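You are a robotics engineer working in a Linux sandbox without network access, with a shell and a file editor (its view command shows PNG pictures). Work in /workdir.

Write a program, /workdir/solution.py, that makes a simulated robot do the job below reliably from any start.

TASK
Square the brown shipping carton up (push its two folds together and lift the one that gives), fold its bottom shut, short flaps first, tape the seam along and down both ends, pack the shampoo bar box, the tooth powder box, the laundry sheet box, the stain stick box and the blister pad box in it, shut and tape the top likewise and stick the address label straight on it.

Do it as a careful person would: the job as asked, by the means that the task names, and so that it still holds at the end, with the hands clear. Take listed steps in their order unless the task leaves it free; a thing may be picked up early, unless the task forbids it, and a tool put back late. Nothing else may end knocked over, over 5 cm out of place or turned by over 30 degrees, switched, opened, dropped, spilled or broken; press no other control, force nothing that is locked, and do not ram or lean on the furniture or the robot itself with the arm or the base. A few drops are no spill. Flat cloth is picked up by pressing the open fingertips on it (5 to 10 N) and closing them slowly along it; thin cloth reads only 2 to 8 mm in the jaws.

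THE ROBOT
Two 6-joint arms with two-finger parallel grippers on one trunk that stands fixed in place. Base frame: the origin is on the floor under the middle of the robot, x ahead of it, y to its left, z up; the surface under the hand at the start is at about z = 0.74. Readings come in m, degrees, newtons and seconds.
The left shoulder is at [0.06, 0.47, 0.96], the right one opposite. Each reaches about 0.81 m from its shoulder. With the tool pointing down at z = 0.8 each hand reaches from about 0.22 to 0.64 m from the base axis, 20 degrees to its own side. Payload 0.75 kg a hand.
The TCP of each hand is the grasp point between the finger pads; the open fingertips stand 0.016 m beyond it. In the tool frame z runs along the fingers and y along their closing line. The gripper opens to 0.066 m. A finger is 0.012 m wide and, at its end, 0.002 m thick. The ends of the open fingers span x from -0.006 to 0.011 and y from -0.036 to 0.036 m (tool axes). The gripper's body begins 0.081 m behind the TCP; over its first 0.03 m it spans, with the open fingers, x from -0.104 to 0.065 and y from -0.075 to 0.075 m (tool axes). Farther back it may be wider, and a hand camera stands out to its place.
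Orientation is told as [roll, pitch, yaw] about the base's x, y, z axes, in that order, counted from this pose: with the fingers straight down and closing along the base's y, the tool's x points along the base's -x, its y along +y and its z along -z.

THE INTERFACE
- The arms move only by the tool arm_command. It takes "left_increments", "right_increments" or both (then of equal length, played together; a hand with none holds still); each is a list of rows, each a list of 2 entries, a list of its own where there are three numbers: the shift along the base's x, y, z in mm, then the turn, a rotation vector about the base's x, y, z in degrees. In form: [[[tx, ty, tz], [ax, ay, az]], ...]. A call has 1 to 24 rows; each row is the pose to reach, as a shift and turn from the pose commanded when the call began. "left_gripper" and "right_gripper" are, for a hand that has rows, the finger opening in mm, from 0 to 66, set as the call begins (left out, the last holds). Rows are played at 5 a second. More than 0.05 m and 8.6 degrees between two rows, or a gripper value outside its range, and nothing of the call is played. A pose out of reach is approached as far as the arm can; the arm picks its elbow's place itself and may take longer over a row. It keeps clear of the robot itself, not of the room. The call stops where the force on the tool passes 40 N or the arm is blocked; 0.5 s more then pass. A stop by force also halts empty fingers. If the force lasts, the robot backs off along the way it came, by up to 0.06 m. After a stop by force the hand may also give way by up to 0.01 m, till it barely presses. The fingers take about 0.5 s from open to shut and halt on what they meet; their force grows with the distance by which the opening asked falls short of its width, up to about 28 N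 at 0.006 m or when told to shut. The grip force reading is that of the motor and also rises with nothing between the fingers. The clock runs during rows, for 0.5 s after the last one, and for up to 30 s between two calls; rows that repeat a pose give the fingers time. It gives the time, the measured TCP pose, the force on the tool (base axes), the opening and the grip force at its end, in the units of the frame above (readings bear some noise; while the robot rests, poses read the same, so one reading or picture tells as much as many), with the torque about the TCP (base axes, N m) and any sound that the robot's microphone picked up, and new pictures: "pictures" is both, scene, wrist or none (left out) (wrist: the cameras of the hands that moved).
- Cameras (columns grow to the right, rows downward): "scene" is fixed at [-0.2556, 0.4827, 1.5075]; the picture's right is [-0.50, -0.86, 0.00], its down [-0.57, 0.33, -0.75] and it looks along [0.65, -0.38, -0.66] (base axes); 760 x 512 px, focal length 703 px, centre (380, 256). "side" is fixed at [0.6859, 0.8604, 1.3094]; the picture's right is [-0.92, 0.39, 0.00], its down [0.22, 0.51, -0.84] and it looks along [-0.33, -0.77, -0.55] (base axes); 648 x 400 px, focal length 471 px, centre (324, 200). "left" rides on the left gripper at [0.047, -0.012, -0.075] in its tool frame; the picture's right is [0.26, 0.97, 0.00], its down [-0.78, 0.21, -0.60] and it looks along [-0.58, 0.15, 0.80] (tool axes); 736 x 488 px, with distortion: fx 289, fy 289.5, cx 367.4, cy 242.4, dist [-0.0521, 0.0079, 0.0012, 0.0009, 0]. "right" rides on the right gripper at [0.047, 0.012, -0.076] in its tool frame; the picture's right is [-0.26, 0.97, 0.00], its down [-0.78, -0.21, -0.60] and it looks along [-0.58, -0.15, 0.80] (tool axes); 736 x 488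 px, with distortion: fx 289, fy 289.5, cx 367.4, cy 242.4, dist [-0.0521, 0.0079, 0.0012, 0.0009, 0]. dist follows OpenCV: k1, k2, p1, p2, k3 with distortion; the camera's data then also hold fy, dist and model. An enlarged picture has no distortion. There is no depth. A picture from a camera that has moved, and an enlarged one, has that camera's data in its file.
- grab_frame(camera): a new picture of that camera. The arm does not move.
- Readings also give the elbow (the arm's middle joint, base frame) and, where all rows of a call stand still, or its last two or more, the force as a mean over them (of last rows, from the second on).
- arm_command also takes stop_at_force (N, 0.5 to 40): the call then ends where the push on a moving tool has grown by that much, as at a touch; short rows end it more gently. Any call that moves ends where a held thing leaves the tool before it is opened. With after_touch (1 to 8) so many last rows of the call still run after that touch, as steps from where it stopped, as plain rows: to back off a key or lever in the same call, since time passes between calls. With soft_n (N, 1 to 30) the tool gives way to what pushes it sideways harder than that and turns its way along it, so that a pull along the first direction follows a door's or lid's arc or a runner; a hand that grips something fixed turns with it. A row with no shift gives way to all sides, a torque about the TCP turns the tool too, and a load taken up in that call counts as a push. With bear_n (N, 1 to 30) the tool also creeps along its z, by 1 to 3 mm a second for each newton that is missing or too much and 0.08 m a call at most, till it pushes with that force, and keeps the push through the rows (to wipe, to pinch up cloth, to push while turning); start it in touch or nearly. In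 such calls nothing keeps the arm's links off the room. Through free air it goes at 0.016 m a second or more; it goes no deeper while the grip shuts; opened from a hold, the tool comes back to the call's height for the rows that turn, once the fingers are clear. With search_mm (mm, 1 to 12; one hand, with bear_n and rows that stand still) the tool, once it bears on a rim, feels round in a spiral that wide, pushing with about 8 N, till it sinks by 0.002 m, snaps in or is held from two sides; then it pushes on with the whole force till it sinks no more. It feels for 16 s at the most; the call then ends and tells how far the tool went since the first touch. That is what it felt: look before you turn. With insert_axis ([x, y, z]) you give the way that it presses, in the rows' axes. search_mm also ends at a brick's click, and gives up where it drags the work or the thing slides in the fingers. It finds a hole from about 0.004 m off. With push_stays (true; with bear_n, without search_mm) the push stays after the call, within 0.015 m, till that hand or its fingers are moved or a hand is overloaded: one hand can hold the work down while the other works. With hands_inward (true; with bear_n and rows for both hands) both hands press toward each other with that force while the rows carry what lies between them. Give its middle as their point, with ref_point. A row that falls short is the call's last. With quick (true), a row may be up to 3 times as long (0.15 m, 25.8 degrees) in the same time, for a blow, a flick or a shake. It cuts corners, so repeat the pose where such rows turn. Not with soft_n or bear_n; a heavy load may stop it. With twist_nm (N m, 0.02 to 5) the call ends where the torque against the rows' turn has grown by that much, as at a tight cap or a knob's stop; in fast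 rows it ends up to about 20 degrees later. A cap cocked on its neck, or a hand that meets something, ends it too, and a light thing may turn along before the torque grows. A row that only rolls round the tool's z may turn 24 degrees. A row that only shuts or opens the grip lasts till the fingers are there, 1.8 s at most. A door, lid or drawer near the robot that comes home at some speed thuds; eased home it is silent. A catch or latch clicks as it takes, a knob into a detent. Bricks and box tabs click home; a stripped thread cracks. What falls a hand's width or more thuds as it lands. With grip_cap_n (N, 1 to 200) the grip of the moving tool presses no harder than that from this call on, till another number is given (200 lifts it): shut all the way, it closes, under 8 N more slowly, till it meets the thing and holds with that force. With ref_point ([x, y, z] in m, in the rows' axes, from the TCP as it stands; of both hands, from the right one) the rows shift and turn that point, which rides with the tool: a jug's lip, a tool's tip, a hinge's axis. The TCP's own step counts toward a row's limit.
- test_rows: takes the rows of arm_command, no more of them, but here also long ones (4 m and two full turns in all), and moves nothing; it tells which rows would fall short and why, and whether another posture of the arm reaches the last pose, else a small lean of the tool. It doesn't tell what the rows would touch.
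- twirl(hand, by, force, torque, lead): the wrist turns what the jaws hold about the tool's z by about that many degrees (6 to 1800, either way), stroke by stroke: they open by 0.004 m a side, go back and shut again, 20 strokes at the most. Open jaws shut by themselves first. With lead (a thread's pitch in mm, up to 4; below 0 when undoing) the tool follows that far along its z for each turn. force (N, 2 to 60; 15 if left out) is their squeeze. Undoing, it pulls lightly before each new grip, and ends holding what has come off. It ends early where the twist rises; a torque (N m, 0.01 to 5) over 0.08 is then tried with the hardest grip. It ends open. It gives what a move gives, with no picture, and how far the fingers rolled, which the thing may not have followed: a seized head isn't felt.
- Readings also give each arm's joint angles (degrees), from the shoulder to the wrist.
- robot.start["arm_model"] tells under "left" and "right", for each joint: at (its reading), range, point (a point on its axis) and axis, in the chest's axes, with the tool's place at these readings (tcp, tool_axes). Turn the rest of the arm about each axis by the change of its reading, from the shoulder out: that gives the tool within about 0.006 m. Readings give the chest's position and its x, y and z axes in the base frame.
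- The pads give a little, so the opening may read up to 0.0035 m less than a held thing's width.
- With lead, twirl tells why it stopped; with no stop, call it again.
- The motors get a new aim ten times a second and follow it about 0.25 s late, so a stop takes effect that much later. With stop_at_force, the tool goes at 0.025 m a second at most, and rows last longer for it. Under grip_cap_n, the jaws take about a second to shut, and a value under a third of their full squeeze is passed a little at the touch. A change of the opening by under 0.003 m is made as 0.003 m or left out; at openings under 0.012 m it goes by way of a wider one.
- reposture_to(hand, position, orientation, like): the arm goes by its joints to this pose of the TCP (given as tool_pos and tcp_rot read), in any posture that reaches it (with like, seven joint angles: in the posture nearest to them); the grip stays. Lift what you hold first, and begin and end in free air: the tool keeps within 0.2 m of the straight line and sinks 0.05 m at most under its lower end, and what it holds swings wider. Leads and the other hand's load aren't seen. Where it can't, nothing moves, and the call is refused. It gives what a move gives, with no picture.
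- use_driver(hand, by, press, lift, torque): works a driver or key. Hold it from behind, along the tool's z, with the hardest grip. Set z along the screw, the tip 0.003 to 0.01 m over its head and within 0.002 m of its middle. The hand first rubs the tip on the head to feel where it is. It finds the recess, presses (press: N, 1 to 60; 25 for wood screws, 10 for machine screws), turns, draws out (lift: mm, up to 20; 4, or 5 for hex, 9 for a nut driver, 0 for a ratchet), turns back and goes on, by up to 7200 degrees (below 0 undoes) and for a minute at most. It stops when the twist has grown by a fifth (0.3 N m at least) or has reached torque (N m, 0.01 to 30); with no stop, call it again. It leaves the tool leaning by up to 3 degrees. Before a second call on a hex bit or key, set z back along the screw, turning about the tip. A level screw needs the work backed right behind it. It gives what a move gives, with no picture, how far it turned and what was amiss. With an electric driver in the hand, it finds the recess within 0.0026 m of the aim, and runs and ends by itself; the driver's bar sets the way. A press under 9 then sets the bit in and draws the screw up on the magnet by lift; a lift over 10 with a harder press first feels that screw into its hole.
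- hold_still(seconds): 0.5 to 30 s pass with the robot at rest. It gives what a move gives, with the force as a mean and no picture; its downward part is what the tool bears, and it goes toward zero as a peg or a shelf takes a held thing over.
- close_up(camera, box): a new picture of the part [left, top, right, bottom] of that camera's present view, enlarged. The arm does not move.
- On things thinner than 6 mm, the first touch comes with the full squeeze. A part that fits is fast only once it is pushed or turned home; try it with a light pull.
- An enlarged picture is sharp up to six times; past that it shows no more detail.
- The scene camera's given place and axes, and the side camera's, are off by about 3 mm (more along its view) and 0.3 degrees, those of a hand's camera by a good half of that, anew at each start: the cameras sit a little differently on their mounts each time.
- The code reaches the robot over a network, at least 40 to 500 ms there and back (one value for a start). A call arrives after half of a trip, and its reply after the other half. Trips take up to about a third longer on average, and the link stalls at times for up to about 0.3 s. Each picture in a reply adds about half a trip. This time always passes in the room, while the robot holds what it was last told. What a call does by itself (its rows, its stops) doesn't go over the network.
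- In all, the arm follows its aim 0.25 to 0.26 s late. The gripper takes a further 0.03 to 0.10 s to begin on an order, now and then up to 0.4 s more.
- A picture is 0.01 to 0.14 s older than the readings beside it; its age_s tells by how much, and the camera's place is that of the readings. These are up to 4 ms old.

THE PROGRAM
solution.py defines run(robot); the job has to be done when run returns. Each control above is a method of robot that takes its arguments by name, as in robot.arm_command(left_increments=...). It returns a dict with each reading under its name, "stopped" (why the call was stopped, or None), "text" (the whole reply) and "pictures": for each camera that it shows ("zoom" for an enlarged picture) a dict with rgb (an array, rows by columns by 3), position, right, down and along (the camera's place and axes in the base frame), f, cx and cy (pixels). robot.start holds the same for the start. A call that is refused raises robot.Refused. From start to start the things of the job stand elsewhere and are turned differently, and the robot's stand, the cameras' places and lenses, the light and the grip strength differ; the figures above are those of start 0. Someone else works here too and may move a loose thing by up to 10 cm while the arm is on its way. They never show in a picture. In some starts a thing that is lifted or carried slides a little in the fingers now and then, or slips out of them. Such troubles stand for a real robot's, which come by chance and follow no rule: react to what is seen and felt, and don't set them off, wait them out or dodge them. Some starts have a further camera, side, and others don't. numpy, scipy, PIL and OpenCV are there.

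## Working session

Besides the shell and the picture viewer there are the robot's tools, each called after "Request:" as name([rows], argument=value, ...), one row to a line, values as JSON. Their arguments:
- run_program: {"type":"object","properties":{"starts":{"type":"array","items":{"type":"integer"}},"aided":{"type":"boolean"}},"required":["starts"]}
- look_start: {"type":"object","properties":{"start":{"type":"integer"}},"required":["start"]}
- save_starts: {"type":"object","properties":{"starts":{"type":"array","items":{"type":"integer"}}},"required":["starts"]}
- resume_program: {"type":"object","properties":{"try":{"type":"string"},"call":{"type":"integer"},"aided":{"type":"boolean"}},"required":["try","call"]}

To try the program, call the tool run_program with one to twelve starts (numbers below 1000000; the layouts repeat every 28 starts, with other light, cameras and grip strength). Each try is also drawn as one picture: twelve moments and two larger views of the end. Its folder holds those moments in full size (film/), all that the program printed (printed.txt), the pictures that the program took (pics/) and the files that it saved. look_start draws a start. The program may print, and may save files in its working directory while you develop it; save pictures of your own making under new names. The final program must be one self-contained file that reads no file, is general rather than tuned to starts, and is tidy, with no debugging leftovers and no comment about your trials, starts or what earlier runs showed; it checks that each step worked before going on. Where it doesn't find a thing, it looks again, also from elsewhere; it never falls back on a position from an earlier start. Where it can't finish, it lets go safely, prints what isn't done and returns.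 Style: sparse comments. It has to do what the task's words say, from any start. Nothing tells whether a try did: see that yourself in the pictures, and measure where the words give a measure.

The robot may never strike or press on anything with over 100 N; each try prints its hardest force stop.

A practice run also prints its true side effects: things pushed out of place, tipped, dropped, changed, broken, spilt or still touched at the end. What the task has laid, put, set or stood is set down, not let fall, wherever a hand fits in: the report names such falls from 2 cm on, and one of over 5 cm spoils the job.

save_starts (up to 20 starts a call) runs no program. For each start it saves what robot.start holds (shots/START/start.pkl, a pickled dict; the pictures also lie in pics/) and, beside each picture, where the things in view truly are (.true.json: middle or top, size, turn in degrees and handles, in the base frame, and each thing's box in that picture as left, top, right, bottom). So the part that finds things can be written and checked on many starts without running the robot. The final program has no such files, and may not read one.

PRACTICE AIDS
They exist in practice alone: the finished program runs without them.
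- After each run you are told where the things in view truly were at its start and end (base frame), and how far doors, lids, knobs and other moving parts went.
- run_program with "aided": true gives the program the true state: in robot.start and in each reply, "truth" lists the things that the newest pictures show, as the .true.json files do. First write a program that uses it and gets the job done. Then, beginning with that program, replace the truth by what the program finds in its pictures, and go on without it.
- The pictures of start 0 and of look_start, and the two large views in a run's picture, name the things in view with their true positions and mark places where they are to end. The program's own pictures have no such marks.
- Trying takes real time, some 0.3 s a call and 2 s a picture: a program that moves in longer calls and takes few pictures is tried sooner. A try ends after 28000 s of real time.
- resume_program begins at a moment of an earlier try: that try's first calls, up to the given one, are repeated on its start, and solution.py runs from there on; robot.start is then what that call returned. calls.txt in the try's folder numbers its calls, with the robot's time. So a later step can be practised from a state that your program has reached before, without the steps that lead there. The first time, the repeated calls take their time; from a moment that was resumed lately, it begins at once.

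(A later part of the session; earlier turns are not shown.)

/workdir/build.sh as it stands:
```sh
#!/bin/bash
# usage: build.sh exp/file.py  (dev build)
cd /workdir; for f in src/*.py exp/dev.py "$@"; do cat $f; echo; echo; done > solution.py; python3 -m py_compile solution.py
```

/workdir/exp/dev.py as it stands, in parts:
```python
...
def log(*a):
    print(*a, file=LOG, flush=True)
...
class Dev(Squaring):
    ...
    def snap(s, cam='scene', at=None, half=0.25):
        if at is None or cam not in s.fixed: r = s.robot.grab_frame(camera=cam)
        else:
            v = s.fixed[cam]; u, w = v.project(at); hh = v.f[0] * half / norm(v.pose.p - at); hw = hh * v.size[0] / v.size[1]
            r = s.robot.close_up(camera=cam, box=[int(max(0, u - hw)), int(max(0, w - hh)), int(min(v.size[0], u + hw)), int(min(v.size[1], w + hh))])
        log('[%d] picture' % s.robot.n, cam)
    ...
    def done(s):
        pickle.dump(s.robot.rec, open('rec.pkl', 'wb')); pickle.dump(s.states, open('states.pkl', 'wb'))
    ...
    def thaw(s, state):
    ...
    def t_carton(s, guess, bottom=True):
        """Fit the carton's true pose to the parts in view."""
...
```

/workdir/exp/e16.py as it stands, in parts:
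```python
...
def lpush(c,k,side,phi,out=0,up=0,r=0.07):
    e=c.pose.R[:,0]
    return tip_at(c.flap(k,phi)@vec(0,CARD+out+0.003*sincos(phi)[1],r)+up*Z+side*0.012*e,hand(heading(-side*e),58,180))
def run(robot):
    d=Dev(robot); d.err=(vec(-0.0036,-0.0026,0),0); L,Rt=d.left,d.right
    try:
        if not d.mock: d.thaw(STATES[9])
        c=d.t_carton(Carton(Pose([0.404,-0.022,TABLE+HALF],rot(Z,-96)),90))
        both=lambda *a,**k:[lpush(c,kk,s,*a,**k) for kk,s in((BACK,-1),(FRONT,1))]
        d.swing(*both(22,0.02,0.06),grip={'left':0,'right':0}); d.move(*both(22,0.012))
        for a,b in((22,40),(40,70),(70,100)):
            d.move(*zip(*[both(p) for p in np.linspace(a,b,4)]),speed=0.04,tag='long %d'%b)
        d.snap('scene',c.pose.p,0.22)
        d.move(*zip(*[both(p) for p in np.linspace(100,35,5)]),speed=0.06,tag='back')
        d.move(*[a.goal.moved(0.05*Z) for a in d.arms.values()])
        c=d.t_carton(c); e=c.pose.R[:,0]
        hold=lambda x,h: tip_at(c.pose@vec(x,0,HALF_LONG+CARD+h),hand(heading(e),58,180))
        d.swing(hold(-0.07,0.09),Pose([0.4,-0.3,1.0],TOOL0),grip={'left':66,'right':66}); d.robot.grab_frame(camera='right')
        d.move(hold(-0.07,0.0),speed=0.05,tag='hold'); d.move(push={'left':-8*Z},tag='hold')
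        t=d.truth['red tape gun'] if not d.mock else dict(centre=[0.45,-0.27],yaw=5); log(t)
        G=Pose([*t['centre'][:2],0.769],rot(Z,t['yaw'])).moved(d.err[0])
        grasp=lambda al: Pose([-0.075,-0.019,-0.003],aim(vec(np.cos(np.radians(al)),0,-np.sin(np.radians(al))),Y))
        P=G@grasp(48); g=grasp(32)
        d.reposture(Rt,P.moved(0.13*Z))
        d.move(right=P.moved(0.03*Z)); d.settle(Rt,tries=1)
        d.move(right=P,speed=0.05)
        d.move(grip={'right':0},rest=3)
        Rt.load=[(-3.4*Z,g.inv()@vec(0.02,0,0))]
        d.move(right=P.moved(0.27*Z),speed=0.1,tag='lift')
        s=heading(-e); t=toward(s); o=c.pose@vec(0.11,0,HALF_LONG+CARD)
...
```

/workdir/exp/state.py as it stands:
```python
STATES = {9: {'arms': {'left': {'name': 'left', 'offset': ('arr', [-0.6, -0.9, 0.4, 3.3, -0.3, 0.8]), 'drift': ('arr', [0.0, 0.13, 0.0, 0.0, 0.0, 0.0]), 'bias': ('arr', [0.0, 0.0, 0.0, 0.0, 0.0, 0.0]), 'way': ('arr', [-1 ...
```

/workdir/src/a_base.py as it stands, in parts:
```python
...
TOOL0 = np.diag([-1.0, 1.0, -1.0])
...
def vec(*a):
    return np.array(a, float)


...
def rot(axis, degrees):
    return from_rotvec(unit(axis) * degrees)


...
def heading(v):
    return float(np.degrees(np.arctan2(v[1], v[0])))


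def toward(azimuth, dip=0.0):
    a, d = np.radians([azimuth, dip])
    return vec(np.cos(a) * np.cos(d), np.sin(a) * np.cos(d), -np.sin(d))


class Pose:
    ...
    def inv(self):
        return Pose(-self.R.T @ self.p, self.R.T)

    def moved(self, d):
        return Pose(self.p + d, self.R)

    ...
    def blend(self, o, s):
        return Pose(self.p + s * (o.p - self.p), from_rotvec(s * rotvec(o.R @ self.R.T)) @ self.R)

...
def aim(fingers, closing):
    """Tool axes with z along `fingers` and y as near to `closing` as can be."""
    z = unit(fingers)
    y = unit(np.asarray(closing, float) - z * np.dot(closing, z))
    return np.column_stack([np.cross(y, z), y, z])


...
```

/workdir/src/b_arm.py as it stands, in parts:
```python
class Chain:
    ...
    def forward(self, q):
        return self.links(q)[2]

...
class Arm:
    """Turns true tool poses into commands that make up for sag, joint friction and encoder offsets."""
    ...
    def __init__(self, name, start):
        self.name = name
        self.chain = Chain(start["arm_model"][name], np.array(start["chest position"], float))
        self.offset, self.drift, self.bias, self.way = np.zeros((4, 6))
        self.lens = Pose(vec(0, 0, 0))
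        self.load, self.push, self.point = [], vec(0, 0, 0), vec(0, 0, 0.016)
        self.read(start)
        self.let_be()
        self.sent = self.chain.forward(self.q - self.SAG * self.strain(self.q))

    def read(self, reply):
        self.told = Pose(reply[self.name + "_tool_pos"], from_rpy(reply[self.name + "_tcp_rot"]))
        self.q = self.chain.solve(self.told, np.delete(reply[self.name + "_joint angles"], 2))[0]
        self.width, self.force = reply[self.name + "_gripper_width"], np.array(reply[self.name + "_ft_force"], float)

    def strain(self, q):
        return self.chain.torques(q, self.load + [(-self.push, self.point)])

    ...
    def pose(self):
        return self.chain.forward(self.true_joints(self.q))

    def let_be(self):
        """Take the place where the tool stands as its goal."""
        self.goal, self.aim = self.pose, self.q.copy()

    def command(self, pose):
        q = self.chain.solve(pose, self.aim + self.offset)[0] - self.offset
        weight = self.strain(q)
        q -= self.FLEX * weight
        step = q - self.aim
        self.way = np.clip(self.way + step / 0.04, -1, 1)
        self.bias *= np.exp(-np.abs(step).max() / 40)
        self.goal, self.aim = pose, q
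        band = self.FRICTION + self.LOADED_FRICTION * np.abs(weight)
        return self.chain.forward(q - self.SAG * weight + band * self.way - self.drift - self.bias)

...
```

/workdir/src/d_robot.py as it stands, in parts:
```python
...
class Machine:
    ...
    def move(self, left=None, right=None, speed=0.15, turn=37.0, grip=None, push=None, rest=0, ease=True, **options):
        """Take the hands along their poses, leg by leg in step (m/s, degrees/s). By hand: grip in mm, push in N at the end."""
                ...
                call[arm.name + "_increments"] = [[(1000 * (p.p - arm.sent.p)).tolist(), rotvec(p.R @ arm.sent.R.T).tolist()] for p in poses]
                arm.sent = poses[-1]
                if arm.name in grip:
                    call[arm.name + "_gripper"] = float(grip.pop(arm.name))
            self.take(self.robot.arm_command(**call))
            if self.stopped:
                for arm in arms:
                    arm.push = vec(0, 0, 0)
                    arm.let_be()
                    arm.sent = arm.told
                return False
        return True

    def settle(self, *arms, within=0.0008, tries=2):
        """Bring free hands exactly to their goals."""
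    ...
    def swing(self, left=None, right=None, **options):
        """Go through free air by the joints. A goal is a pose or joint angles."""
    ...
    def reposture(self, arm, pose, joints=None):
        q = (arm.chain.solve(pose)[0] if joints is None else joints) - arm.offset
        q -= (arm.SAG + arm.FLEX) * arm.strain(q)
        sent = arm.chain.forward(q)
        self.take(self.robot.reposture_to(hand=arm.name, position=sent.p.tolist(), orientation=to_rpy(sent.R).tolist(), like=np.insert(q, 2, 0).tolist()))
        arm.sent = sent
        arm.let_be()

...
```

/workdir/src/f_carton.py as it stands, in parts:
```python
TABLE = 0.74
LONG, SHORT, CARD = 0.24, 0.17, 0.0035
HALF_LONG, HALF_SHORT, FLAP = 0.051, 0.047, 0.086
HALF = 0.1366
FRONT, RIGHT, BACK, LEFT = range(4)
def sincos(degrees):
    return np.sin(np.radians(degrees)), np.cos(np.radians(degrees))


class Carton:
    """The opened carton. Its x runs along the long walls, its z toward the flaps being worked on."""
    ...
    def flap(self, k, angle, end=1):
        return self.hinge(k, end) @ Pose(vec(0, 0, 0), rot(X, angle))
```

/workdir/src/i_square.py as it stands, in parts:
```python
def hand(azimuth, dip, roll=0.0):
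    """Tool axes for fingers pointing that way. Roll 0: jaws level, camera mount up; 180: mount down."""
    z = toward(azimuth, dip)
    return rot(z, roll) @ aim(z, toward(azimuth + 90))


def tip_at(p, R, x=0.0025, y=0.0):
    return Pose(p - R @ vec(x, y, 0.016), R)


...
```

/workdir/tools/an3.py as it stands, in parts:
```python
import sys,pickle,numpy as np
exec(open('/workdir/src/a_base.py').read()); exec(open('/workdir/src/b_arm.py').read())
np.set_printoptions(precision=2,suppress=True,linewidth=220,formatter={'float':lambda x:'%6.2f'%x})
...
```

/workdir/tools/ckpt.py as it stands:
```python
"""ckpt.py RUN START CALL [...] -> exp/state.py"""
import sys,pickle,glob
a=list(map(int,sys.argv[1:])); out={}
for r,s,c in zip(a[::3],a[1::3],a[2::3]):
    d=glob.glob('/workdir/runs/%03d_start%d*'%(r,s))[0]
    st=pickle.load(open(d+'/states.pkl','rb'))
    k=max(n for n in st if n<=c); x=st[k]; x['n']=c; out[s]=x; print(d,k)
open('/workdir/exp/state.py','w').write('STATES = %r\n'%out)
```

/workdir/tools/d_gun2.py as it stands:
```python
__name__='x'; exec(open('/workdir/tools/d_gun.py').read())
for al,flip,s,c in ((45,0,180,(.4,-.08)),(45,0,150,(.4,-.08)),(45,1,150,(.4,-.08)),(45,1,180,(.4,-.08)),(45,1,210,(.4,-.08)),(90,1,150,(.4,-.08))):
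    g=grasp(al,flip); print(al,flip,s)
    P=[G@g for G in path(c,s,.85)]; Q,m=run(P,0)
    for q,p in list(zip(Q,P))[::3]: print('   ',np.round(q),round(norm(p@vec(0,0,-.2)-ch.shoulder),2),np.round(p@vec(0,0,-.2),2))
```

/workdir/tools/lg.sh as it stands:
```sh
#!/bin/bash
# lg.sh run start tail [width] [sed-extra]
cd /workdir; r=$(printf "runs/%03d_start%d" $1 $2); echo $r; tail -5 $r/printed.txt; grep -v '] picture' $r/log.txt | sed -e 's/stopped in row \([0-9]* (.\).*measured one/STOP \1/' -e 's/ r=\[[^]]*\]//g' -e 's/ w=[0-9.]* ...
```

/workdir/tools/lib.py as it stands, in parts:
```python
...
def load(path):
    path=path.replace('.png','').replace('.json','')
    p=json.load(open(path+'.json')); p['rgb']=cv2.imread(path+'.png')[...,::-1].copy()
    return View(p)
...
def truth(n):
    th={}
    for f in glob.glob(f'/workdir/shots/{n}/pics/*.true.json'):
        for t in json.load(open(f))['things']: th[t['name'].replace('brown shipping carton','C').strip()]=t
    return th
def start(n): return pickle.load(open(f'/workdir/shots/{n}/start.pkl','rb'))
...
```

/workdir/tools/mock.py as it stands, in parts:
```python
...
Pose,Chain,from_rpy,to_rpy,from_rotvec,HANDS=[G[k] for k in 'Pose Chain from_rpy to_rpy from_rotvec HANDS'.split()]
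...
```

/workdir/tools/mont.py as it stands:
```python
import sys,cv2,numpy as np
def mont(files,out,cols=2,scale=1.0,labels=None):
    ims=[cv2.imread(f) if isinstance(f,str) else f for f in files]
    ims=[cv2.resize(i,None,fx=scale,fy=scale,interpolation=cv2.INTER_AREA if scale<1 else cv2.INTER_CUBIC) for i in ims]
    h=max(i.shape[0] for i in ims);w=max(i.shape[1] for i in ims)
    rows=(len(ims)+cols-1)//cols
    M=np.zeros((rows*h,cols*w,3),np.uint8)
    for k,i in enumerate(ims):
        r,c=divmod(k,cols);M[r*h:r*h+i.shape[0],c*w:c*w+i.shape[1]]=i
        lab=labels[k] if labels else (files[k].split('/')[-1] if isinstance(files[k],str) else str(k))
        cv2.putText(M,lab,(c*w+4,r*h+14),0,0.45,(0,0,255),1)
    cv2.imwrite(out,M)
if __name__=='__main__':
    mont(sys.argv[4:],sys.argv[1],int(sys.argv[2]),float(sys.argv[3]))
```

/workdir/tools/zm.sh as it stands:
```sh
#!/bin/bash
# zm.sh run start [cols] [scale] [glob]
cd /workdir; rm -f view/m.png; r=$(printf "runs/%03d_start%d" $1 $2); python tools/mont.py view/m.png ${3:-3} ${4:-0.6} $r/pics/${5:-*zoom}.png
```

```bash
cd /workdir && python - <<'EOF'
import re
s=open('exp/e16.py').read()
s=s.replace("""    e=c.pose.R[:,0]
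    return tip_at(c.flap(k,phi)@vec(0,CARD+out+0.003*sincos(phi)[1],r)+up*Z+side*0.012*e,hand(heading(-side*e),58,180))""","""    return tip_at(c.flap(k,phi)@vec(0,CARD+out+0.003*sincos(phi)[1],r)+up*Z,hand(-60 if side<0 else 70,60,0 if side<0 else 0))""")
s=s.replace("""        both=lambda""","""        top=lambda c,up=0: c.flap(BACK,22)@Pose(vec(0,CARD/2,FLAP-0.016+up),aim(-Z,Y))
        d.swing(Pose([0.3,0.25,1.05],TOOL0),top(c,0.07),grip={'right':30}); d.move(right=top(c),speed=0.07); d.move(grip={'right':0},rest=3)
        to=Carton(Pose([0.39,-0.04,c.pose.p[2]+0.002],rot(Z,-30)))
        d.move(right=[top(Carton(c.pose.blend(to.pose,s))) for s in np.linspace(0,1,8)],turn=25,tag='turn')
        d.move(grip={'right':25},rest=2); d.move(right=top(to,0.07)); c=d.t_carton(to)
        both=lambda""")
s=s.replace("((BACK,-1),(FRONT,1))","((BACK,-1),(FRONT,1))")
s=s.replace("hand(heading(e),58,180))","hand(heading(e),58,0))")
open('exp/e16.py','w').write(s)
EOF
./build.sh exp/state.py exp/geo.py exp/e16.py && python tools/mock.py 9
```

```text
call 1 row 11 right ['limit 1 q=[ 57.  48.  16. -17. 105. 132.]']
call 25 row 14 right ['limit 0 q=[ 72.  18.  57. -52.  76. 175.]']
call 26 row 0 right ['limit -6 q=[ 72.  15.  63. -53.  72. 181.]']
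call 29 row 0 right ['limit -13 q=[ 72.  15.  72. -55.  68. 188.]']
call 32 row 0 right ['limit -18 q=[ 73.  17.  76. -57.  66. 193.]']
call 35 row 0 right ['limit -19 q=[ 79.  19.  71. -57.  72. 194.]']
start 9 calls 37 t 59
```

```bash
cd /workdir && cat tools/d_gun.py; python tools/d_gun2.py | cut -c1-110 | head -48
```

```text
exec(open('/workdir/tools/lib.py').read())
st=start(0); ch=Arm('right',st).chain
ROLLER=vec(0.1415,-0.0505,0)
def grasp(al,flip,gx=-0.065):
    z=vec(np.cos(np.radians(al)),0,-np.sin(np.radians(al)))
    return Pose([gx,-0.019,0],aim(z,-Y if flip else Y))
def gun_at(p,s,lean):
    t=toward(s); R=np.column_stack([-Z,-t,np.cross(Z,t)]); R=rot(np.cross(Z,t),lean)@R
    return Pose(p-R@ROLLER,R)
def path(c,s,top):
    t=toward(s); P=lambda u,z:vec(c[0],c[1],top+z)+u*t
    K=[(P(-.137,-.05),-10),(P(-.137,0),-5),(P(-.12,.012),0),(P(0,.012),25),(P(.12,.012),50),(P(.137,0),55),(P(.137,-.05),60),(P(.137,-.05),30)]
    G=[gun_at(p,s,l) for p,l in K]
    return [a.blend(b,u) for a,b in zip(G,G[1:]) for u in (0,.33,.67)]+[G[-1]]
def run(poses,branch):
    q,m=ch.solve(poses[0])
    if branch: q=q.copy(); q[3]=wrap(q[3]+180); q[5]=wrap(q[5]+180); q[4]*=-1
    Q=[];M=[]
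    for P in poses: q,m=ch.solve(P,q); Q.append(q); M.append(min(m,abs(q[4])-5))
    return np.array(Q),min(M)
if __name__=='__main__':
  for al in (45,):
    for flip in (0,1):
        g=grasp(al,flip); print('alpha',al,'flip',flip)
        for x,y,yaw in ((.52,-.24,10),(.46,-.54,12),(.42,-.34,10),(.49,-.17,23)):
            print('   pick',[ (np.round(r[0][0]).astype(int).tolist(),round(r[1])) for r in (run([Pose([x,y,.769],rot(Z,yaw))@g],b) for b in(0,1))])
        for c in ((.42,0),(.42,-.1),(.36,-.05)):
            out=[]
            for s in range(-180,180,30):
                best=max((min(run([G@g for G in path(c,s,top)],b)[1] for top in(.85,.93)),b) for b in(0,1))
                out.append('%d:%d%s'%(s,best[0],'*'*best[1]) if best[0]>-20 else '')
            print('  ',c,' '.join(out))
45 0 180
    [ 24.  63.  11.  44.  92. 125.] 0.65 [ 0.63 -0.22  1.14]
    [ 25.  57.  11.  42.  92. 126.] 0.64 [ 0.6  -0.22  1.19]
    [ 27.  51.  18.  39.  87. 124.] 0.6 [ 0.55 -0.22  1.21]
    [ 48.  -3. 107.  29.  31. 109.] 0.4 [ 0.28 -0.22  1.19]
    [ 96. -12. 134. -85.  38. 228.] 0.29 [ 0.03 -0.22  1.11]
    [104.  -7. 136. -92.  48. 238.] 0.28 [-0.   -0.22  1.08]
    [ 108.    7.  139. -104.   56.  257.] 0.27 [-0.02 -0.22  1.  ]
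    [ 77. -12. 132. -51.  14. 200.] 0.3 [ 0.12 -0.22  1.12]
45 0 150
    [ 18.  29.  72.  43.  55. 125.] 0.52 [ 0.53 -0.32  1.14]
    [ 21.  23.  70.  36.  56. 131.] 0.53 [ 0.5  -0.3   1.19]
    [ 26.  17.  77.  31.  51. 134.] 0.51 [ 0.46 -0.28  1.21]
    [ 63.   3. 100. -35.  35. 194.] 0.43 [ 0.23 -0.14  1.19]
    [ 96.  23.  87. -68.  67. 222.] 0.48 [ 0.01 -0.02  1.11]
    [100.  30.  83. -71.  71. 224.] 0.49 [-0.02 -0.    1.08]
    [101.  38.  83. -76.  73. 230.] 0.49 [-0.04  0.01  1.  ]
    [ 87.  15.  98. -59.  47. 229.] 0.44 [ 0.08 -0.06  1.12]
45 1 150
    [ 18.  29.  72.  43.  55. -55.] 0.52 [ 0.53 -0.32  1.14]
    [ 21.  23.  70.  36.  56. -49.] 0.53 [ 0.5  -0.3   1.19]
    [ 26.  17.  77.  31.  51. -46.] 0.51 [ 0.46 -0.28  1.21]
    [ 63.   3. 100. -35.  35.  14.] 0.43 [ 0.23 -0.14  1.19]
    [ 96.  23.  87. -68.  67.  42.] 0.48 [ 0.01 -0.02  1.11]
    [100.  30.  83. -71.  71.  44.] 0.49 [-0.02 -0.    1.08]
    [101.  38.  83. -76.  73.  50.] 0.49 [-0.04  0.01  1.  ]
    [ 87.  15.  98. -59.  47.  49.] 0.44 [ 0.08 -0.06  1.12]
45 1 180
    [ 24.  63.  11.  44.  92. -55.] 0.65 [ 0.63 -0.22  1.14]
    [ 25.  57.  11.  42.  92. -54.] 0.64 [ 0.6  -0.22  1.19]
    [ 27.  51.  18.  39.  87. -56.] 0.6 [ 0.55 -0.22  1.21]
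    [ 48.  -3. 107.  29.  31. -71.] 0.4 [ 0.28 -0.22  1.19]
    [ 96. -12. 134. -85.  38.  48.] 0.29 [ 0.03 -0.22  1.11]
    [104.  -7. 136. -92.  48.  58.] 0.28 [-0.   -0.22  1.08]
    [ 108.    7.  139. -104.   56.   77.] 0.27 [-0.02 -0.22  1.  ]
    [ 77. -12. 132. -51.  14.  20.] 0.3 [ 0.12 -0.22  1.12]
45 1 210
    [ 32.  65.  11.  47. 105. -71.] 0.74 [ 0.67 -0.09  1.14]
    [ 32.  60.  11.  47. 105. -71.] 0.73 [ 0.64 -0.1   1.19]
    [ 32.  58.  11.  47. 103. -73.] 0.69 [ 0.6  -0.13  1.21]
    [  34.    4.   99.   51.   61. -116.] 0.44 [ 0.37 -0.26  1.19]
    [  42.  -41.  154.   75.   37. -152.] 0.2 [ 0.15 -0.39  1.11]
    [  47.  -47.  163.   87.   30. -165.] 0.15 [ 0.12 -0.4   1.08]
    [  51.  -29.  176.  139.   41. -225.] 0.08 [ 0.1  -0.41  1.  ]
    [  37.  -22.  140.   64.   47. -135.] 0.26 [ 0.23 -0.34  1.12]
90 1 150
    [  15.   30.  100.  123.   57. -130.] 0.43 [ 0.48 -0.36  1.  ]
    [  17.   22.  101.  120.   52. -128.] 0.43 [ 0.46 -0.35  1.05]
```

```bash
cd /workdir && python - <<'EOF'
s=open('exp/e16.py').read()
s=s.replace("-np.sin(np.radians(al))),Y))","-np.sin(np.radians(al))),-Y))")
s=s.replace("FLAP-0.016+up),aim(-Z,Y))","FLAP-0.016+up),rot(Y,-25)@aim(-Z,Y))")
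open('exp/e16.py','w').write(s)
EOF
./build.sh exp/state.py exp/geo.py exp/e16.py && python tools/mock.py 9; sed -i 's/rot(Y,-25)@aim/rot(Y,25)@aim/' exp/e16.py;  ./build.sh exp/state.py exp/geo.py exp/e16.py && python tools/mock.py 9
```

```text
call 1 row 12 right ['limit 0 q=[ 60.  52.  16. -31. 120. 132.]']
call 2 row 0 right ['limit -0 q=[ 59.  55.  11. -35. 122. 144.]']
call 3 row 0 right ['limit -0 q=[ 57.  60.  11. -34. 117. 145.]']
call 4 row 0 right ['limit -0 q=[ 58.  58.  11. -35. 115. 141.]']
start 9 calls 37 t 60
start 9 calls 37 t 59
```

Request:
resume_program(try="028_start9", call=83, aided=true)

```text
start 9: the program ran to its end; ended at 197 s after 45 calls; force stops 1, the hardest at 41 N; side effects: wj carton back bottom is still touched; wj carton front bottom is still touched; wj gun is still touched; picture: runs/029_start9/film.png
truly, at the start (base frame, m): brown shipping carton middle [0.447, 0.091, 0.742], turned -94.0 degrees; shampoo bar box middle [0.374, 0.376, 0.757], turned -178.0 degrees; brown shipping carton inside top [0.402, 0.095, 0.828], turned -94.0 degrees; tooth powder box middle [0.51, 0.356, 0.758], turned -23.0 degrees; laundry sheet box middle [0.598, 0.466, 0.755], turned 5.0 degrees; stain stick box middle [0.545, 0.561, 0.756], turned -170.0 degrees; blister pad box middle [0.732, 0.308, 0.753], turned -6.0 degrees; address label middle [0.538, -0.456, 0.815], turned -97.0 degrees; brown shipping carton back bottom flap middle [0.34, -0.071, 0.752], turned to 0.0 degrees (shut 90.0, open 0.0); brown shipping carton right bottom flap middle [0.341, -0.106, 0.745], turned to -0.0 degrees (shut 90.0, open 0.0); brown shipping carton front bottom flap middle [0.353, 0.098, 0.742], turned to 0.0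 degrees (shut 90.0, open 0.0); brown shipping carton back wall middle [0.434, -0.078, 0.752], turned to 178.0 degrees (shut 90.0, open 0.0); brown shipping carton left bottom flap middle [0.36, 0.133, 0.749], turned to 0.0 degrees (shut 90.0, open 0.0); brown shipping carton left wall middle [0.449, 0.126, 0.749], turned to 2.0 degrees (shut 90.0, open 0.0); brown shipping carton back top flap middle [0.527, -0.085, 0.752], turned to 0.0 degrees (shut 90.0, open 0.0); brown shipping carton front top flap middle [0.54, 0.084, 0.742], turned to 0.0 degrees (shut 90.0, open 0.0)
truly, at the end (base frame, m): brown shipping carton middle [0.344, -0.093, 0.878], turned -32.0 degrees; shampoo bar box middle [0.374, 0.376, 0.757], turned -178.0 degrees; brown shipping carton inside top [0.389, -0.02, 0.924], turned -32.0 degrees; tooth powder box middle [0.51, 0.356, 0.758], turned -23.0 degrees; laundry sheet box middle [0.598, 0.466, 0.755], turned 5.0 degrees; stain stick box middle [0.545, 0.561, 0.756], turned -170.0 degrees; blister pad box middle [0.732, 0.308, 0.753], turned -6.0 degrees; address label middle [0.538, -0.456, 0.815], turned -97.0 degrees; brown shipping carton left bottom flap middle [0.323, 0.022, 0.923], turned to 89.9 degrees (shut 90.0, open 0.0); brown shipping carton front bottom flap middle [0.365, -0.057, 0.93], turned to 89.2 degrees (shut 90.0, open 0.0); brown shipping carton back bottom flap middle [0.413, 0.016, 0.931], turned to 90.2 degrees (shut 90.0, open 0.0); brown shipping carton left wall middle [0.289, 0.045, 0.875], turned to 89.4 degrees (shut 90.0, open 0.0); red tape gun middle [0.413, -0.04, 1.093], turned -31.0 degrees; brown shipping carton back wall middle [0.439, 0.052, 0.881], turned to 90.6 degrees (shut 90.0, open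 0.0); brown shipping carton right bottom flap middle [0.456, -0.062, 0.93], turned to 89.9 degrees (shut 90.0, open 0.0); brown shipping carton left top flap middle [0.293, 0.044, 0.785], turned to -0.0 degrees (shut 90.0, open 0.0)
truly, parts that move: brown shipping carton back bottom flap turns from 90 (shut) to 0 (open) degrees: 0 at the start, -1.5 to 90.3 on the way, 90.2 at the end; brown shipping carton right bottom flap turns from 90 (shut) to 0 (open) degrees: -0 at the start, -0 to 129 on the way, 89.9 at the end; brown shipping carton front bottom flap turns from 90 (shut) to 0 (open) degrees: 0 at the start, -1.4 to 89.5 on the way, 89.2 at the end; brown shipping carton back wall turns from 90 (shut) to 0 (open) degrees: 178 at the start, 88.1 to 178 on the way, 90.6 at the end; brown shipping carton left bottom flap turns from 90 (shut) to 0 (open) degrees: 0 at the start, 0 to 128 on the way, 89.9 at the end; brown shipping carton left wall turns from 90 (shut) to 0 (open) degrees: 2 at the start, 2 to 91.9 on the way, 89.4 at the end; brown shipping carton back top flap turns from 90 (shut) to 0 (open) degrees: 0 at the start, 0 to 2.3 on the way, 0.2 at the end; brown shipping carton front top flap turns from 90 (shut) to 0 (open) degrees: 0 at the start, -1.5 to 1.7 on the way, 1.7 at the end
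```

```bash
cd /workdir && tools/lg.sh 29 9 32 230; tools/zm.sh 29 9 3 0.72
```

```text
runs/029_start9
carton [403.6, -21.7, 875.7] yaw -96.2 z [0. 0. 1.] th 89.9 parts 10 res 1.6 bbf=23.3 fbf=21.6 ftf=-1.5 lbf=83.6 lw=89.9 rbf=83.9 C=[317, -12, 876]/-96/90
[88] t=139.9 | l [307 251 1064] d=[6.5 0.6 13.8] F=[5 -5 2] | r [425 -23 1072] d=[-8.9 5.1 14.5] F=[-7 -8 -3] # bbf=23.3 fbf=21.6 ftf=-1.5 lbf=83.6 lw=89.9 rbf=83.9 C=[317 -12 876]/-96/90
[89] t=141.7 | r [452 -26 1006] d=[-7.6 4.9 13.7] F=[0 2 3] # bbf=23.3 fbf=21.6 ftf=-1.5 lbf=83.6 lw=89.9 rbf=83.9 C=[317 -12 876]/-96/90
[90] t=143.4 | r [453 -26 1005] d=[-7.2 4.6 12.9] F=[-6 -7 0] # bbf=23.1 fbf=21.6 ftf=-1.5 lbf=83.5 lw=89.8 rbf=83.9 C=[315 -12 876]/-96/90
[91] turn t=146.9 | r [414 19 1009] d=[-6.5 6.3 14.6] F=[-11 -11 -4] # bbf=21.0 fbf=21.6 ftf=-1.5 lbf=83.5 lw=89.9 rbf=83.3 C=[350 -102 877]/-30/89
[92] t=148.3 | r [413 19 1011] d=[-7.6 6.9 16.3] F=[-10 -10 -4] # bbf=20.9 fbf=21.6 ftf=-1.5 lbf=83.5 lw=89.9 rbf=83.3 C=[352 -101 876]/-30/90
[93] t=149.8 | r [399 -4 1075] d=[-8.3 6.4 15.6] F=[1 3 -2] # bbf=20.9 fbf=21.6 ftf=-1.5 lbf=83.5 lw=89.9 rbf=83.3 C=[352 -101 876]/-30/90
carton [395.3, -25.6, 875.6] yaw -30.2 z [-0. -0. 1.] th 89.9 parts 10 res 1.4 bbf=20.9 fbf=21.6 ftf=-1.5 lbf=83.5 lw=89.9 rbf=83.3 C=[352, -101, 876]/-30/90
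[96] t=153.9 | l [437 47 1092] d=[6.9 -1.2 15.3] F=[-7 9 -4] | r [339 -101 1089] d=[-8.2 4.9 13.2] F=[7 6 2] # bbf=20.9 fbf=21.6 ftf=1.3 lbf=83.5 lw=89.9 rbf=83.3 C=[352 -101 876]/-30/90
[97] t=155.2 | l [433 42 1026] d=[6.1 -0.5 11.9] F=[2 -2 3] | r [344 -94 1027] d=[-7.3 5.8 13.6] F=[0 -1 3] # bbf=20.9 fbf=21.6 ftf=1.3 lbf=83.5 lw=89.9 rbf=83.3 C=[352 -101 876]/-30/90
[98] long 40 t=157.2 | l [435 27 1019] d=[24.4 12.5 19.4] F=[-2 9 2] | r [362 -68 1020] d=[-5.2 4.0 21.0] F=[-6 -9 5] # bbf=24.6 btf=2.3 fbf=25.0 ftf=1.3 lbf=83.9 lw=89.9 rbf=83.9 C=[358 -90 876]/-33/90
[99] long 70 t=159.1 | l [419 2 989] d=[19.4 7.6 19.5] F=[3 1 9] | r [375 -46 991] d=[-4.2 5.7 20.8] F=[-6 -8 4] # bbf=50.9 fbf=56.2 ftf=1.3 lbf=87.7 lw=90.0 rbf=87.8 C=[352 -97 876]/-33/90
[100] long 100 t=161.0 | l [420 -1 955] d=[23.8 8.8 22.7] F=[5 1 8] | r [377 -40 955] d=[-4.8 7.0 22.6] F=[-1 -3 7] # bbf=81.5 fbf=84.4 ftf=1.3 lbf=89.4 lw=90.0 rbf=89.4 C=[352 -97 876]/-33/90
[102] back t=163.7 | l [419 18 1017] d=[5.3 -1.9 14.3] F=[1 -2 -5] | r [356 -70 1016] d=[-7.9 7.2 14.0] F=[5 8 0] # bbf=41.1 fbf=42.2 ftf=1.7 lbf=86.6 lw=90.0 rbf=86.7 C=[349 -97 876]/-33/90
[103] t=164.9 | l [419 20 1067] d=[5.7 0.6 14.7] F=[-7 8 -5] | r [356 -71 1067] d=[-8.3 5.7 14.5] F=[1 1 -4] # bbf=41.1 fbf=42.2 ftf=1.7 lbf=86.6 lw=90.0 rbf=86.7 C=[349 -97 876]/-33/90
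carton [396.2, -24.3, 875.6] yaw -32.9 z [0. 0. 1.] th 90.0 parts 10 res 1.4 bbf=41.1 fbf=42.2 ftf=1.7 lbf=86.6 lw=90.0 rbf=86.7 C=[349, -97, 876]/-33/90
[106] t=168.3 | l [335 14 1048] d=[5.9 -1.1 13.0] F=[5 -10 2] | r [393 -294 1013] d=[-6.7 6.1 13.2] F=[7 5 0] # bbf=41.1 fbf=42.2 ftf=1.7 lbf=86.6 lw=90.0 rbf=86.7 C=[349 -97 876]/-33/90
[108] hold t=171.2 | l [333 10 969] d=[4.7 -5.1 24.1] F=[-1 -1 10] # bbf=69.8 fbf=66.3 ftf=1.7 lbf=88.6 lw=89.9 rbf=88.6 C=[350 -96 876]/-33/90
[109] hold t=172.7 | l [333 10 967] d=[4.4 -4.9 21.8] F=[1 -3 11] # bbf=75.1 fbf=72.2 ftf=1.7 lbf=88.9 lw=89.9 rbf=88.9 C=[349 -95 877]/-33/90
{'name': 'red tape gun', 'centre': [0.574, -0.251, 0.769], 'size': [0.307, 0.125, 0.058], 'yaw': 8.0, 'tilt': 0, 'foot_top_z': [0.74, 0.798], 'handles': [[0.484, -0.28, 0.769]]}
[110] reposture t=175.3 | r [502 -283 903] d=[-0.0 -0.0 -0.0] F=[0 0 2] # bbf=75.6 fbf=72.9 ftf=1.7 lbf=88.9 lw=89.8 rbf=88.9 C=[348 -95 877]/-33/90
[111] t=177.1 | r [499 -282 800] d=[0.6 1.2 3.6] F=[0 -1 3] # bbf=75.9 fbf=73.3 ftf=1.7 lbf=88.9 lw=89.8 rbf=89.0 C=[348 -95 877]/-33/90
[112] t=177.9 | r [498 -283 796] d=[-0.3 -0.3 0.3] F=[-4 -3 3] # bbf=76.1 fbf=73.5 ftf=1.7 lbf=88.9 lw=89.8 rbf=89.0 C=[348 -95 877]/-33/90
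[113] t=179.4 | r [499 -283 766] d=[0.5 0.1 0.3] F=[-3 -2 5] # bbf=76.3 fbf=73.8 ftf=1.7 lbf=88.9 lw=89.8 rbf=89.0 C=[348 -95 877]/-33/90
[114] t=181.3 | r [500 -282 766] d=[0.8 0.5 0.2] F=[-3 -1 4] # bbf=76.6 fbf=74.1 ftf=1.7 lbf=88.9 lw=89.8 rbf=89.0 C=[348 -95 877]/-33/90
[115] lift t=184.9 | r [496 -283 1034] d=[-2.4 0.2 -1.6] F=[2 1 -10] # bbf=77.0 fbf=74.7 ftf=1.7 lbf=88.9 lw=89.7 rbf=89.0 C=[348 -95 877]/-33/90
[116] t=189.1 | r [362 -4 1184] d=[-2.6 1.0 -1.3] F=[-4 -12 -9] # bbf=77.3 fbf=75.1 ftf=1.7 lbf=89.0 lw=89.7 rbf=89.1 C=[348 -95 877]/-33/90
[117] above t=190.3 | r [361 -5 1135] d=[-3.3 0.0 9.6] F=[4 14 5] # bbf=80.8 fbf=79.2 ftf=1.7 lbf=89.2 lw=89.7 rbf=89.2 C=[348 -95 877]/-33/90
[120] press t=192.5 | r [361 -6 1125] d=[-0.0 -0.0 -0.0] F=[1 7 11] # bbf=90.0 fbf=89.0 ftf=1.7 lbf=89.8 lw=89.5 rbf=89.8 C=[345 -93 878]/-33/89 || right hand out of reach approached as far as the arm can: row 5 (row 5: the arm wo
[123] roll t=194.7 | r [360 -6 1125] d=[-0.0 -0.0 -0.0] F=[1 -11 4] # bbf=90.3 fbf=89.5 ftf=1.7 lbf=90.0 lw=89.4 rbf=90.0 C=[345 -93 878]/-32/89 || right hand out of reach approached as far as the arm can: row 5 (row 5: the arm wo
[126] raise t=196.2 | r [355 -3 1126] d=[-0.0 -0.0 -0.0] F=[0 -13 -6] # bbf=90.2 fbf=89.3 ftf=1.7 lbf=89.9 lw=89.4 rbf=89.9 C=[344 -93 878]/-32/89 || right hand out of reach approached as far as the arm can: row 2 (row 2: the arm 
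```

View /workdir/view/m.png

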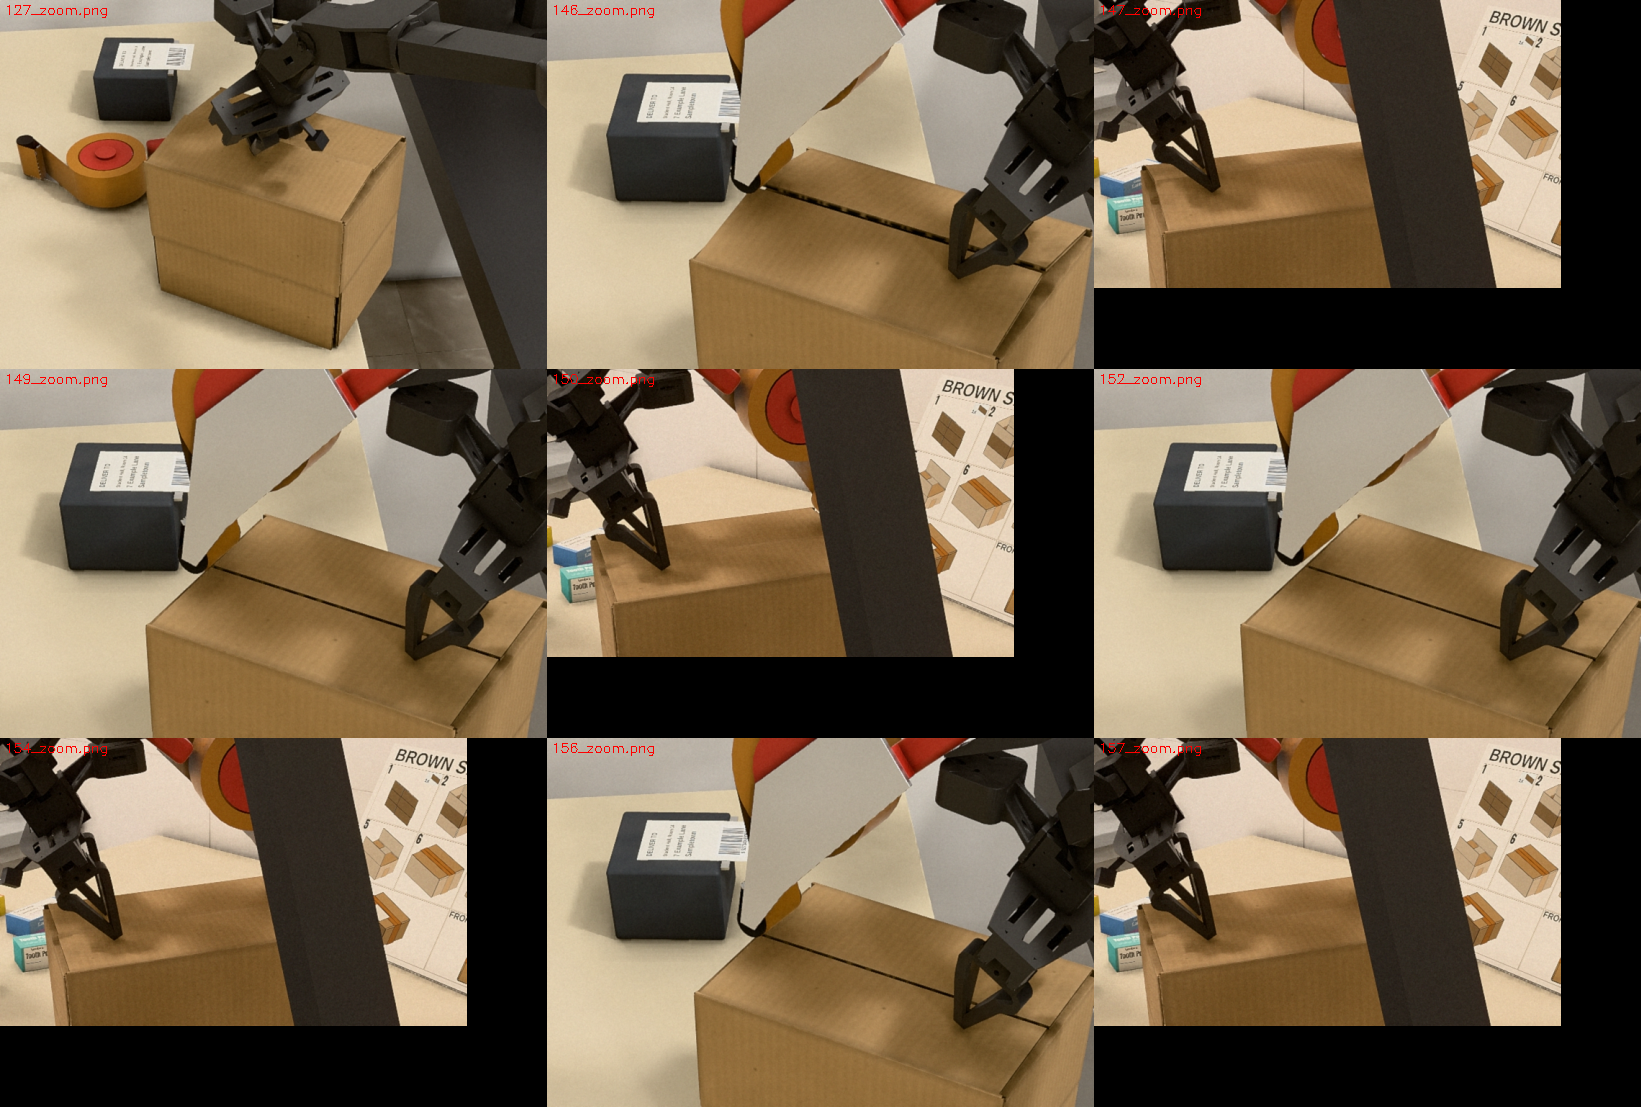

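```bash
cd /workdir && grep -n "\[120\]\|\[123\]" runs/029_start9/log.txt | sed 's/.*||//' ; grep "\[76\]" runs/028_start9/log.txt | cut -c1-700; python - <<'EOF'
import pickle,numpy as np
rec=pickle.load(open('/workdir/runs/028_start9/rec.pkl','rb'))
for i,(n,k,r) in enumerate(rec):
    if r.get('stopped'):
        print(i,n,{a:b for a,b in r.items() if a not in('truth',)})
        print({a:np.round(b,1).tolist() for a,b in k.items()})
        print(rec[i-1][2]['left_tool_pos'],rec[i-1][2]['right_tool_pos'])
EOF
```

```text
 right hand out of reach approached as far as the arm can: row 5 (row 5: the arm would meet the other arm; short by 0.006 m and 0.0 degrees)
 right hand out of reach approached as far as the arm can: row 5 (row 5: the arm would meet the other arm; short by 0.004 m and 0.0 degrees)
[76] twist 90 t=127.5 rt=57 stopped in row 3 (right hand): the force on the tool passed its limit at 41 N (the readings are from after the stop); the commanded pose is now the measured one | l [450 40 956] d=[-0.0 -0.0 -0.0] r=[0.0 0.0 0.0] F=[-4 4 3] w=12.7 q=[36 30 105 124 52 -40] | r [338 -112 953] d=[-0.0 -0.0 -0.0] r=[0.0 0.0 0.0] F=[8 0 0] w=9.6 q=[25 25 112 94 77 113] # bbf=50.8 fbf=48.4 ftf=-1.5 lbf=128.0 lw=87.1 rbf=129.0 C=[313 -33 877]/-88/90
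12 arm_command {'stopped': 'stopped in row 3 (right hand): the force on the tool passed its limit at 41 N (the readings are from after the stop); the commanded pose is now the measured one', 't': 127.5, 'left_tool_pos': [0.4397, 0.033, 0.9506], 'left_tcp_rot': [-82.3, 13.5, 14.7], 'left_ft_force': [-3.7, 3.7, 2.7], 'left_ft_torque': [0.38, 0.38, -0.59], 'left_gripper_width': 0.0127, 'left_grip_force': 8.1, 'left_joint angles': [36.0, 30.3, 0.0, 104.7, 123.8, 51.7, -40.1], 'left_elbow': [0.224, 0.3511, 1.1891], 'right_tool_pos': [0.3606, -0.1134, 0.9627], 'right_tcp_rot': [-83.0, 19.6, -164.0], 'right_ft_force': [7.6, -0.3, -0.1], 'right_ft_torque': [-1.76, -0.72, -0.27], 'right_gripper_width': 0.0096, 'right_grip_force': 15.9, 'right_joint angles': [25.2, 25.1, 0.0, 112.4, 94.1, 77.3, 113.0], 'right_elbow': [0.2239, -0.3929, 1.2071], "left joints allow a turn about the tool's z of": [130.0, -210.0], "right joints allow a turn about the tool's z of": [60.0, -280.0], 'chest position': [-0.0002, 0.0002, 0.9601], 'chest axes': [[1.0, 0.0, 0.0002], [0.0, 1.0, -0.0001], [-0.0002, 0.0001, 1.0]], 'stops so far': '1, the hardest at 41 N', 'stopped in row 3 (right hand)': 'the force on the tool passed its limit at 41 N (the readings are from after the stop); the commanded pose is now the measured one'}
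{'left_increments': [[[-4.9, 2.9, -12.0], [-0.5, -2.4, -0.1]], [[-9.5, 5.7, -14.2], [-1.6, -5.7, -0.2]], [[-14.1, 8.4, -16.8], [-2.7, -8.9, -0.3]], [[-18.2, 11.4, -20.1], [-3.8, -12.2, -0.4]], [[-19.5, 12.6, -21.2], [-4.1, -13.3, -0.4]]], 'right_increments': [[[4.5, -3.3, -2.0], [1.1, 3.2, 0.2]], [[8.9, -6.6, -4.4], [2.2, 6.3, 0.3]], [[13.2, -10.0, -7.3], [3.4, 9.5, 0.5]], [[17.4, -13.2, -10.9], [4.5, 12.7, 0.7]], [[18.8, -14.4, -12.2], [4.8, 13.8, 0.7]]]}
[0.4451, 0.033, 0.9501] [0.3511, -0.1078, 0.9651]
```

```bash
cd /workdir && python - <<'EOF'
s=open('src/d_robot.py').read()
s=s.replace("""                    arm.let_be()
                    arm.sent = arm.told
""","""                    arm.resume()
""")
open('src/d_robot.py','w').write(s)
s=open('src/b_arm.py').read()
s=s.replace("""        self.let_be()
        self.sent = self.chain.forward(self.q - self.SAG * self.strain(self.q))
""","""        self.resume()
""")
s=s.replace("""    def command(self, pose):""","""    def resume(self):
        """Start anew from the command that holds the arm where it is."""
        self.let_be()
        self.sent = self.chain.forward(self.q - self.SAG * self.strain(self.q) - self.drift)

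    def command(self, pose):""")
open('src/b_arm.py','w').write(s)
import pickle,numpy as np
exec(open('/workdir/tools/lib.py').read())
rec=pickle.load(open('/workdir/runs/029_start9/rec.pkl','rb'))
st=start(9); A=Arm('right',st); A.offset=vec(1.4, -0.6, 0.3, -4.6, 0.4, -1.4)
for i,(n,k,r) in enumerate(rec):
    g=[t for t in r.get('truth') or [] if 'gun' in t['name']]
    if g and 'right_tool_pos' in r and i>24:
        A.read(r); P=A.pose.moved(-vec(-0.0036,-0.0026,0)); t=g[0]
        print(i+84,n,t['centre'],t['yaw'],t['tilt'],'in tool',P.inv()@t['centre']*1000,P.inv()@t['handles'][0]*1000, r['right_gripper_width'])
EOF
```

```text
  File "<stdin>", line 12
    s=s.replace("""    def command(self, pose):""","""    def resume(self):
                                                   ^^^^^^^^^^^^^^^^^^^^^^^^
SyntaxError: invalid syntax. Perhaps you forgot a comma?
```

```bash
cd /workdir && python - <<'EOF'
s=open('src/d_robot.py').read()
s=s.replace('''                    arm.let_be()
                    arm.sent = arm.told
''','''                    arm.resume()
''')
open('src/d_robot.py','w').write(s)
s=open('src/b_arm.py').read()
s=s.replace('''        self.let_be()
        self.sent = self.chain.forward(self.q - self.SAG * self.strain(self.q))
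''','''        self.resume()
''')
s=s.replace('''    def command(self, pose):''','''    def resume(self):
        """Start anew from the command that holds the arm where it is."""
        self.let_be()
        self.sent = self.chain.forward(self.q - self.SAG * self.strain(self.q) - self.drift)

    def command(self, pose):''')
open('src/b_arm.py','w').write(s)
import pickle,numpy as np
exec(open('/workdir/tools/lib.py').read())
rec=pickle.load(open('/workdir/runs/029_start9/rec.pkl','rb'))
st=start(9); A=Arm('right',st); A.offset=vec(1.4, -0.6, 0.3, -4.6, 0.4, -1.4)
for i,(n,k,r) in enumerate(rec):
    g=[t for t in r.get('truth') or [] if 'gun' in t['name']]
    if g and 'right_tool_pos' in r and i>24:
        A.read(r); P=A.pose.moved(-vec(-0.0036,-0.0026,0)); t=g[0]
        print(i+82,n,t['centre'],t['yaw'],t['tilt'],'in tool',P.inv()@t['centre']*1000,P.inv()@t['handles'][0]*1000, r['right_gripper_width'])
EOF
```

```text
108 reposture_to [0.574, -0.251, 0.769] 8.0 0 in tool [-38.2  -18.93 147.7 ] [-106.49   -1.74   84.59] 0.0657
109 arm_command [0.574, -0.251, 0.769] 8.0 0 in tool [ 34.34 -17.46  72.72] [-34.61  -1.71   9.96] 0.0657
110 arm_command [0.574, -0.251, 0.769] 8.0 0 in tool [ 37.87 -19.23  70.57] [-31.5   -2.99   8.41] 0.0657
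111 arm_command [0.574, -0.251, 0.769] 8.0 0 in tool [ 57.06 -19.28  47.84] [-12.03  -2.73 -14.56] 0.0657
112 arm_command [0.575, -0.251, 0.769] 8.0 0 in tool [ 57.46 -18.68  48.45] [-12.33  -1.34 -14.88] 0.0217
113 arm_command [0.573, -0.249, 1.021] 8.0 17 in tool [ 46.27 -19.94  62.2 ] [ -2.22  -2.69 -17.65] 0.0217
114 arm_command [0.419, -0.041, 1.149] -31.0 91 in tool [ 42.83 -14.58  60.65] [ -5.44   1.98 -18.79] 0.0217
115 arm_command [0.42, -0.04, 1.1] -30.0 93 in tool [ 42.07 -14.86  61.5 ] [ -5.84   1.3  -19.54] 0.0217
118 arm_command [0.421, -0.04, 1.092] -28.0 94 in tool [ 42.06 -15.73  60.88] [ -6.75   1.16 -19.15] 0.0217
121 arm_command [0.418, -0.043, 1.092] -30.0 94 in tool [ 42.64 -15.13  60.77] [ -5.99   1.84 -19.48] 0.0217
124 arm_command [0.413, -0.04, 1.093] -31.0 94 in tool [ 42.09 -15.02  60.79] [ -6.01   1.28 -19.62] 0.0217
```

```bash
cd /workdir && python tools/ckpt.py 29 9 115 && cat > exp/e17.py <<'EOF'
ROLLER=vec(0.1415,-0.0505,0)
def gun_at(p,s,pitch):
    t=toward(s); R=np.column_stack([-Z,-t,np.cross(Z,t)]); R=rot(np.cross(Z,t),90-pitch)@R
    return Pose(p-R@ROLLER,R)
def run(robot):
    d=Dev(robot); d.err=(vec(-0.0036,-0.0026,0),0); L,Rt=d.left,d.right
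    try:
        if not d.mock: d.thaw(STATES[9]); L.sent=L.sent.moved(vec(0.0059,-0.0011,0.013))
        c=d.t_carton(Carton(Pose([0.396,-0.024,TABLE+HALF],rot(Z,-33)),90)); e=c.pose.R[:,0]
        hold=lambda x,h,dip=33: tip_at(c.pose@vec(x,0,HALF_LONG+CARD+h),hand(heading(e),dip,0),0.0075)
        if d.mock: d.reposture(L,hold(-0.07,0,58)); d.reposture(Rt,Pose([0.496,-0.283,1.034],hand(8,48,180)))
        d.move(hold(-0.08,0),grip={'left':44},speed=0.05,turn=20,push={'left':-11*Z},tag='hold')
        g=Pose([-0.075,-0.016,-0.003],rot(Z,2.5)@aim(vec(np.cos(np.radians(31)),0,-np.sin(np.radians(31))),-Y))
        s=heading(-e); t=toward(s); o=c.pose@vec(0.12+CARD,0,HALF_LONG+CARD)
        T=lambda u,h,pitch: gun_at(o+u*t+h*Z,s,pitch)@g
        def look():
            d.snap('scene',o+0.06*t+0.0*Z,0.13)
            t_=d.truth.get('red tape gun'); log('gun',t_)
        d.swing(right=T(-0.06,0.06,95)); d.move(right=T(-0.04,-0.045,95),tag='beside'); d.settle(Rt,tries=1); look()
        d.move(right=T(-0.012,-0.045,95),speed=0.03,tag='touch'); d.move(push={'right':4*t},rest=3,tag='press'); look(); d.snap('side',o,0.13)
        d.move(right=T(-0.012,0.0,95),speed=0.03,tag='up'); look()
        d.move(right=[T(-0.012*sincos(a)[1],0.012*sincos(a)[0],95-a/4) for a in(30,60,90)],push={'right':-5*Z},speed=0.02,tag='edge'); look()
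        d.move(right=T(0.05,0.012,62),speed=0.03,tag='top'); look()
        d.move(right=T(0.055,0.04,62),speed=0.03,push={'right':0},tag='raise'); look(); d.snap('side',o,0.13)
    finally: d.done()
EOF
./build.sh exp/state.py exp/geo.py exp/e17.py && python tools/mock.py 9
```

```text
/workdir/runs/029_start9 115
call 4 row 19 right ['limit 0 q=[ 25.  39.  14.  18.  99. -26.]']
call 5 row 0 right ['limit 0 q=[ 26.  41.  13.  18.  97. -24.]']
call 6 row 0 right ['limit 0 q=[ 27.  46.  14.  17.  92. -24.]']
call 8 row 0 right ['limit 0 q=[ 28.  44.  14.  17.  92. -24.]']
call 12 row 1 right ['limit 0 q=[ 32.  45.  13.  17.  94. -21.]']
call 14 row 0 right ['limit 0 q=[ 32.  40.  13.  15.  95. -21.]']
start 9 calls 21 t 34
```

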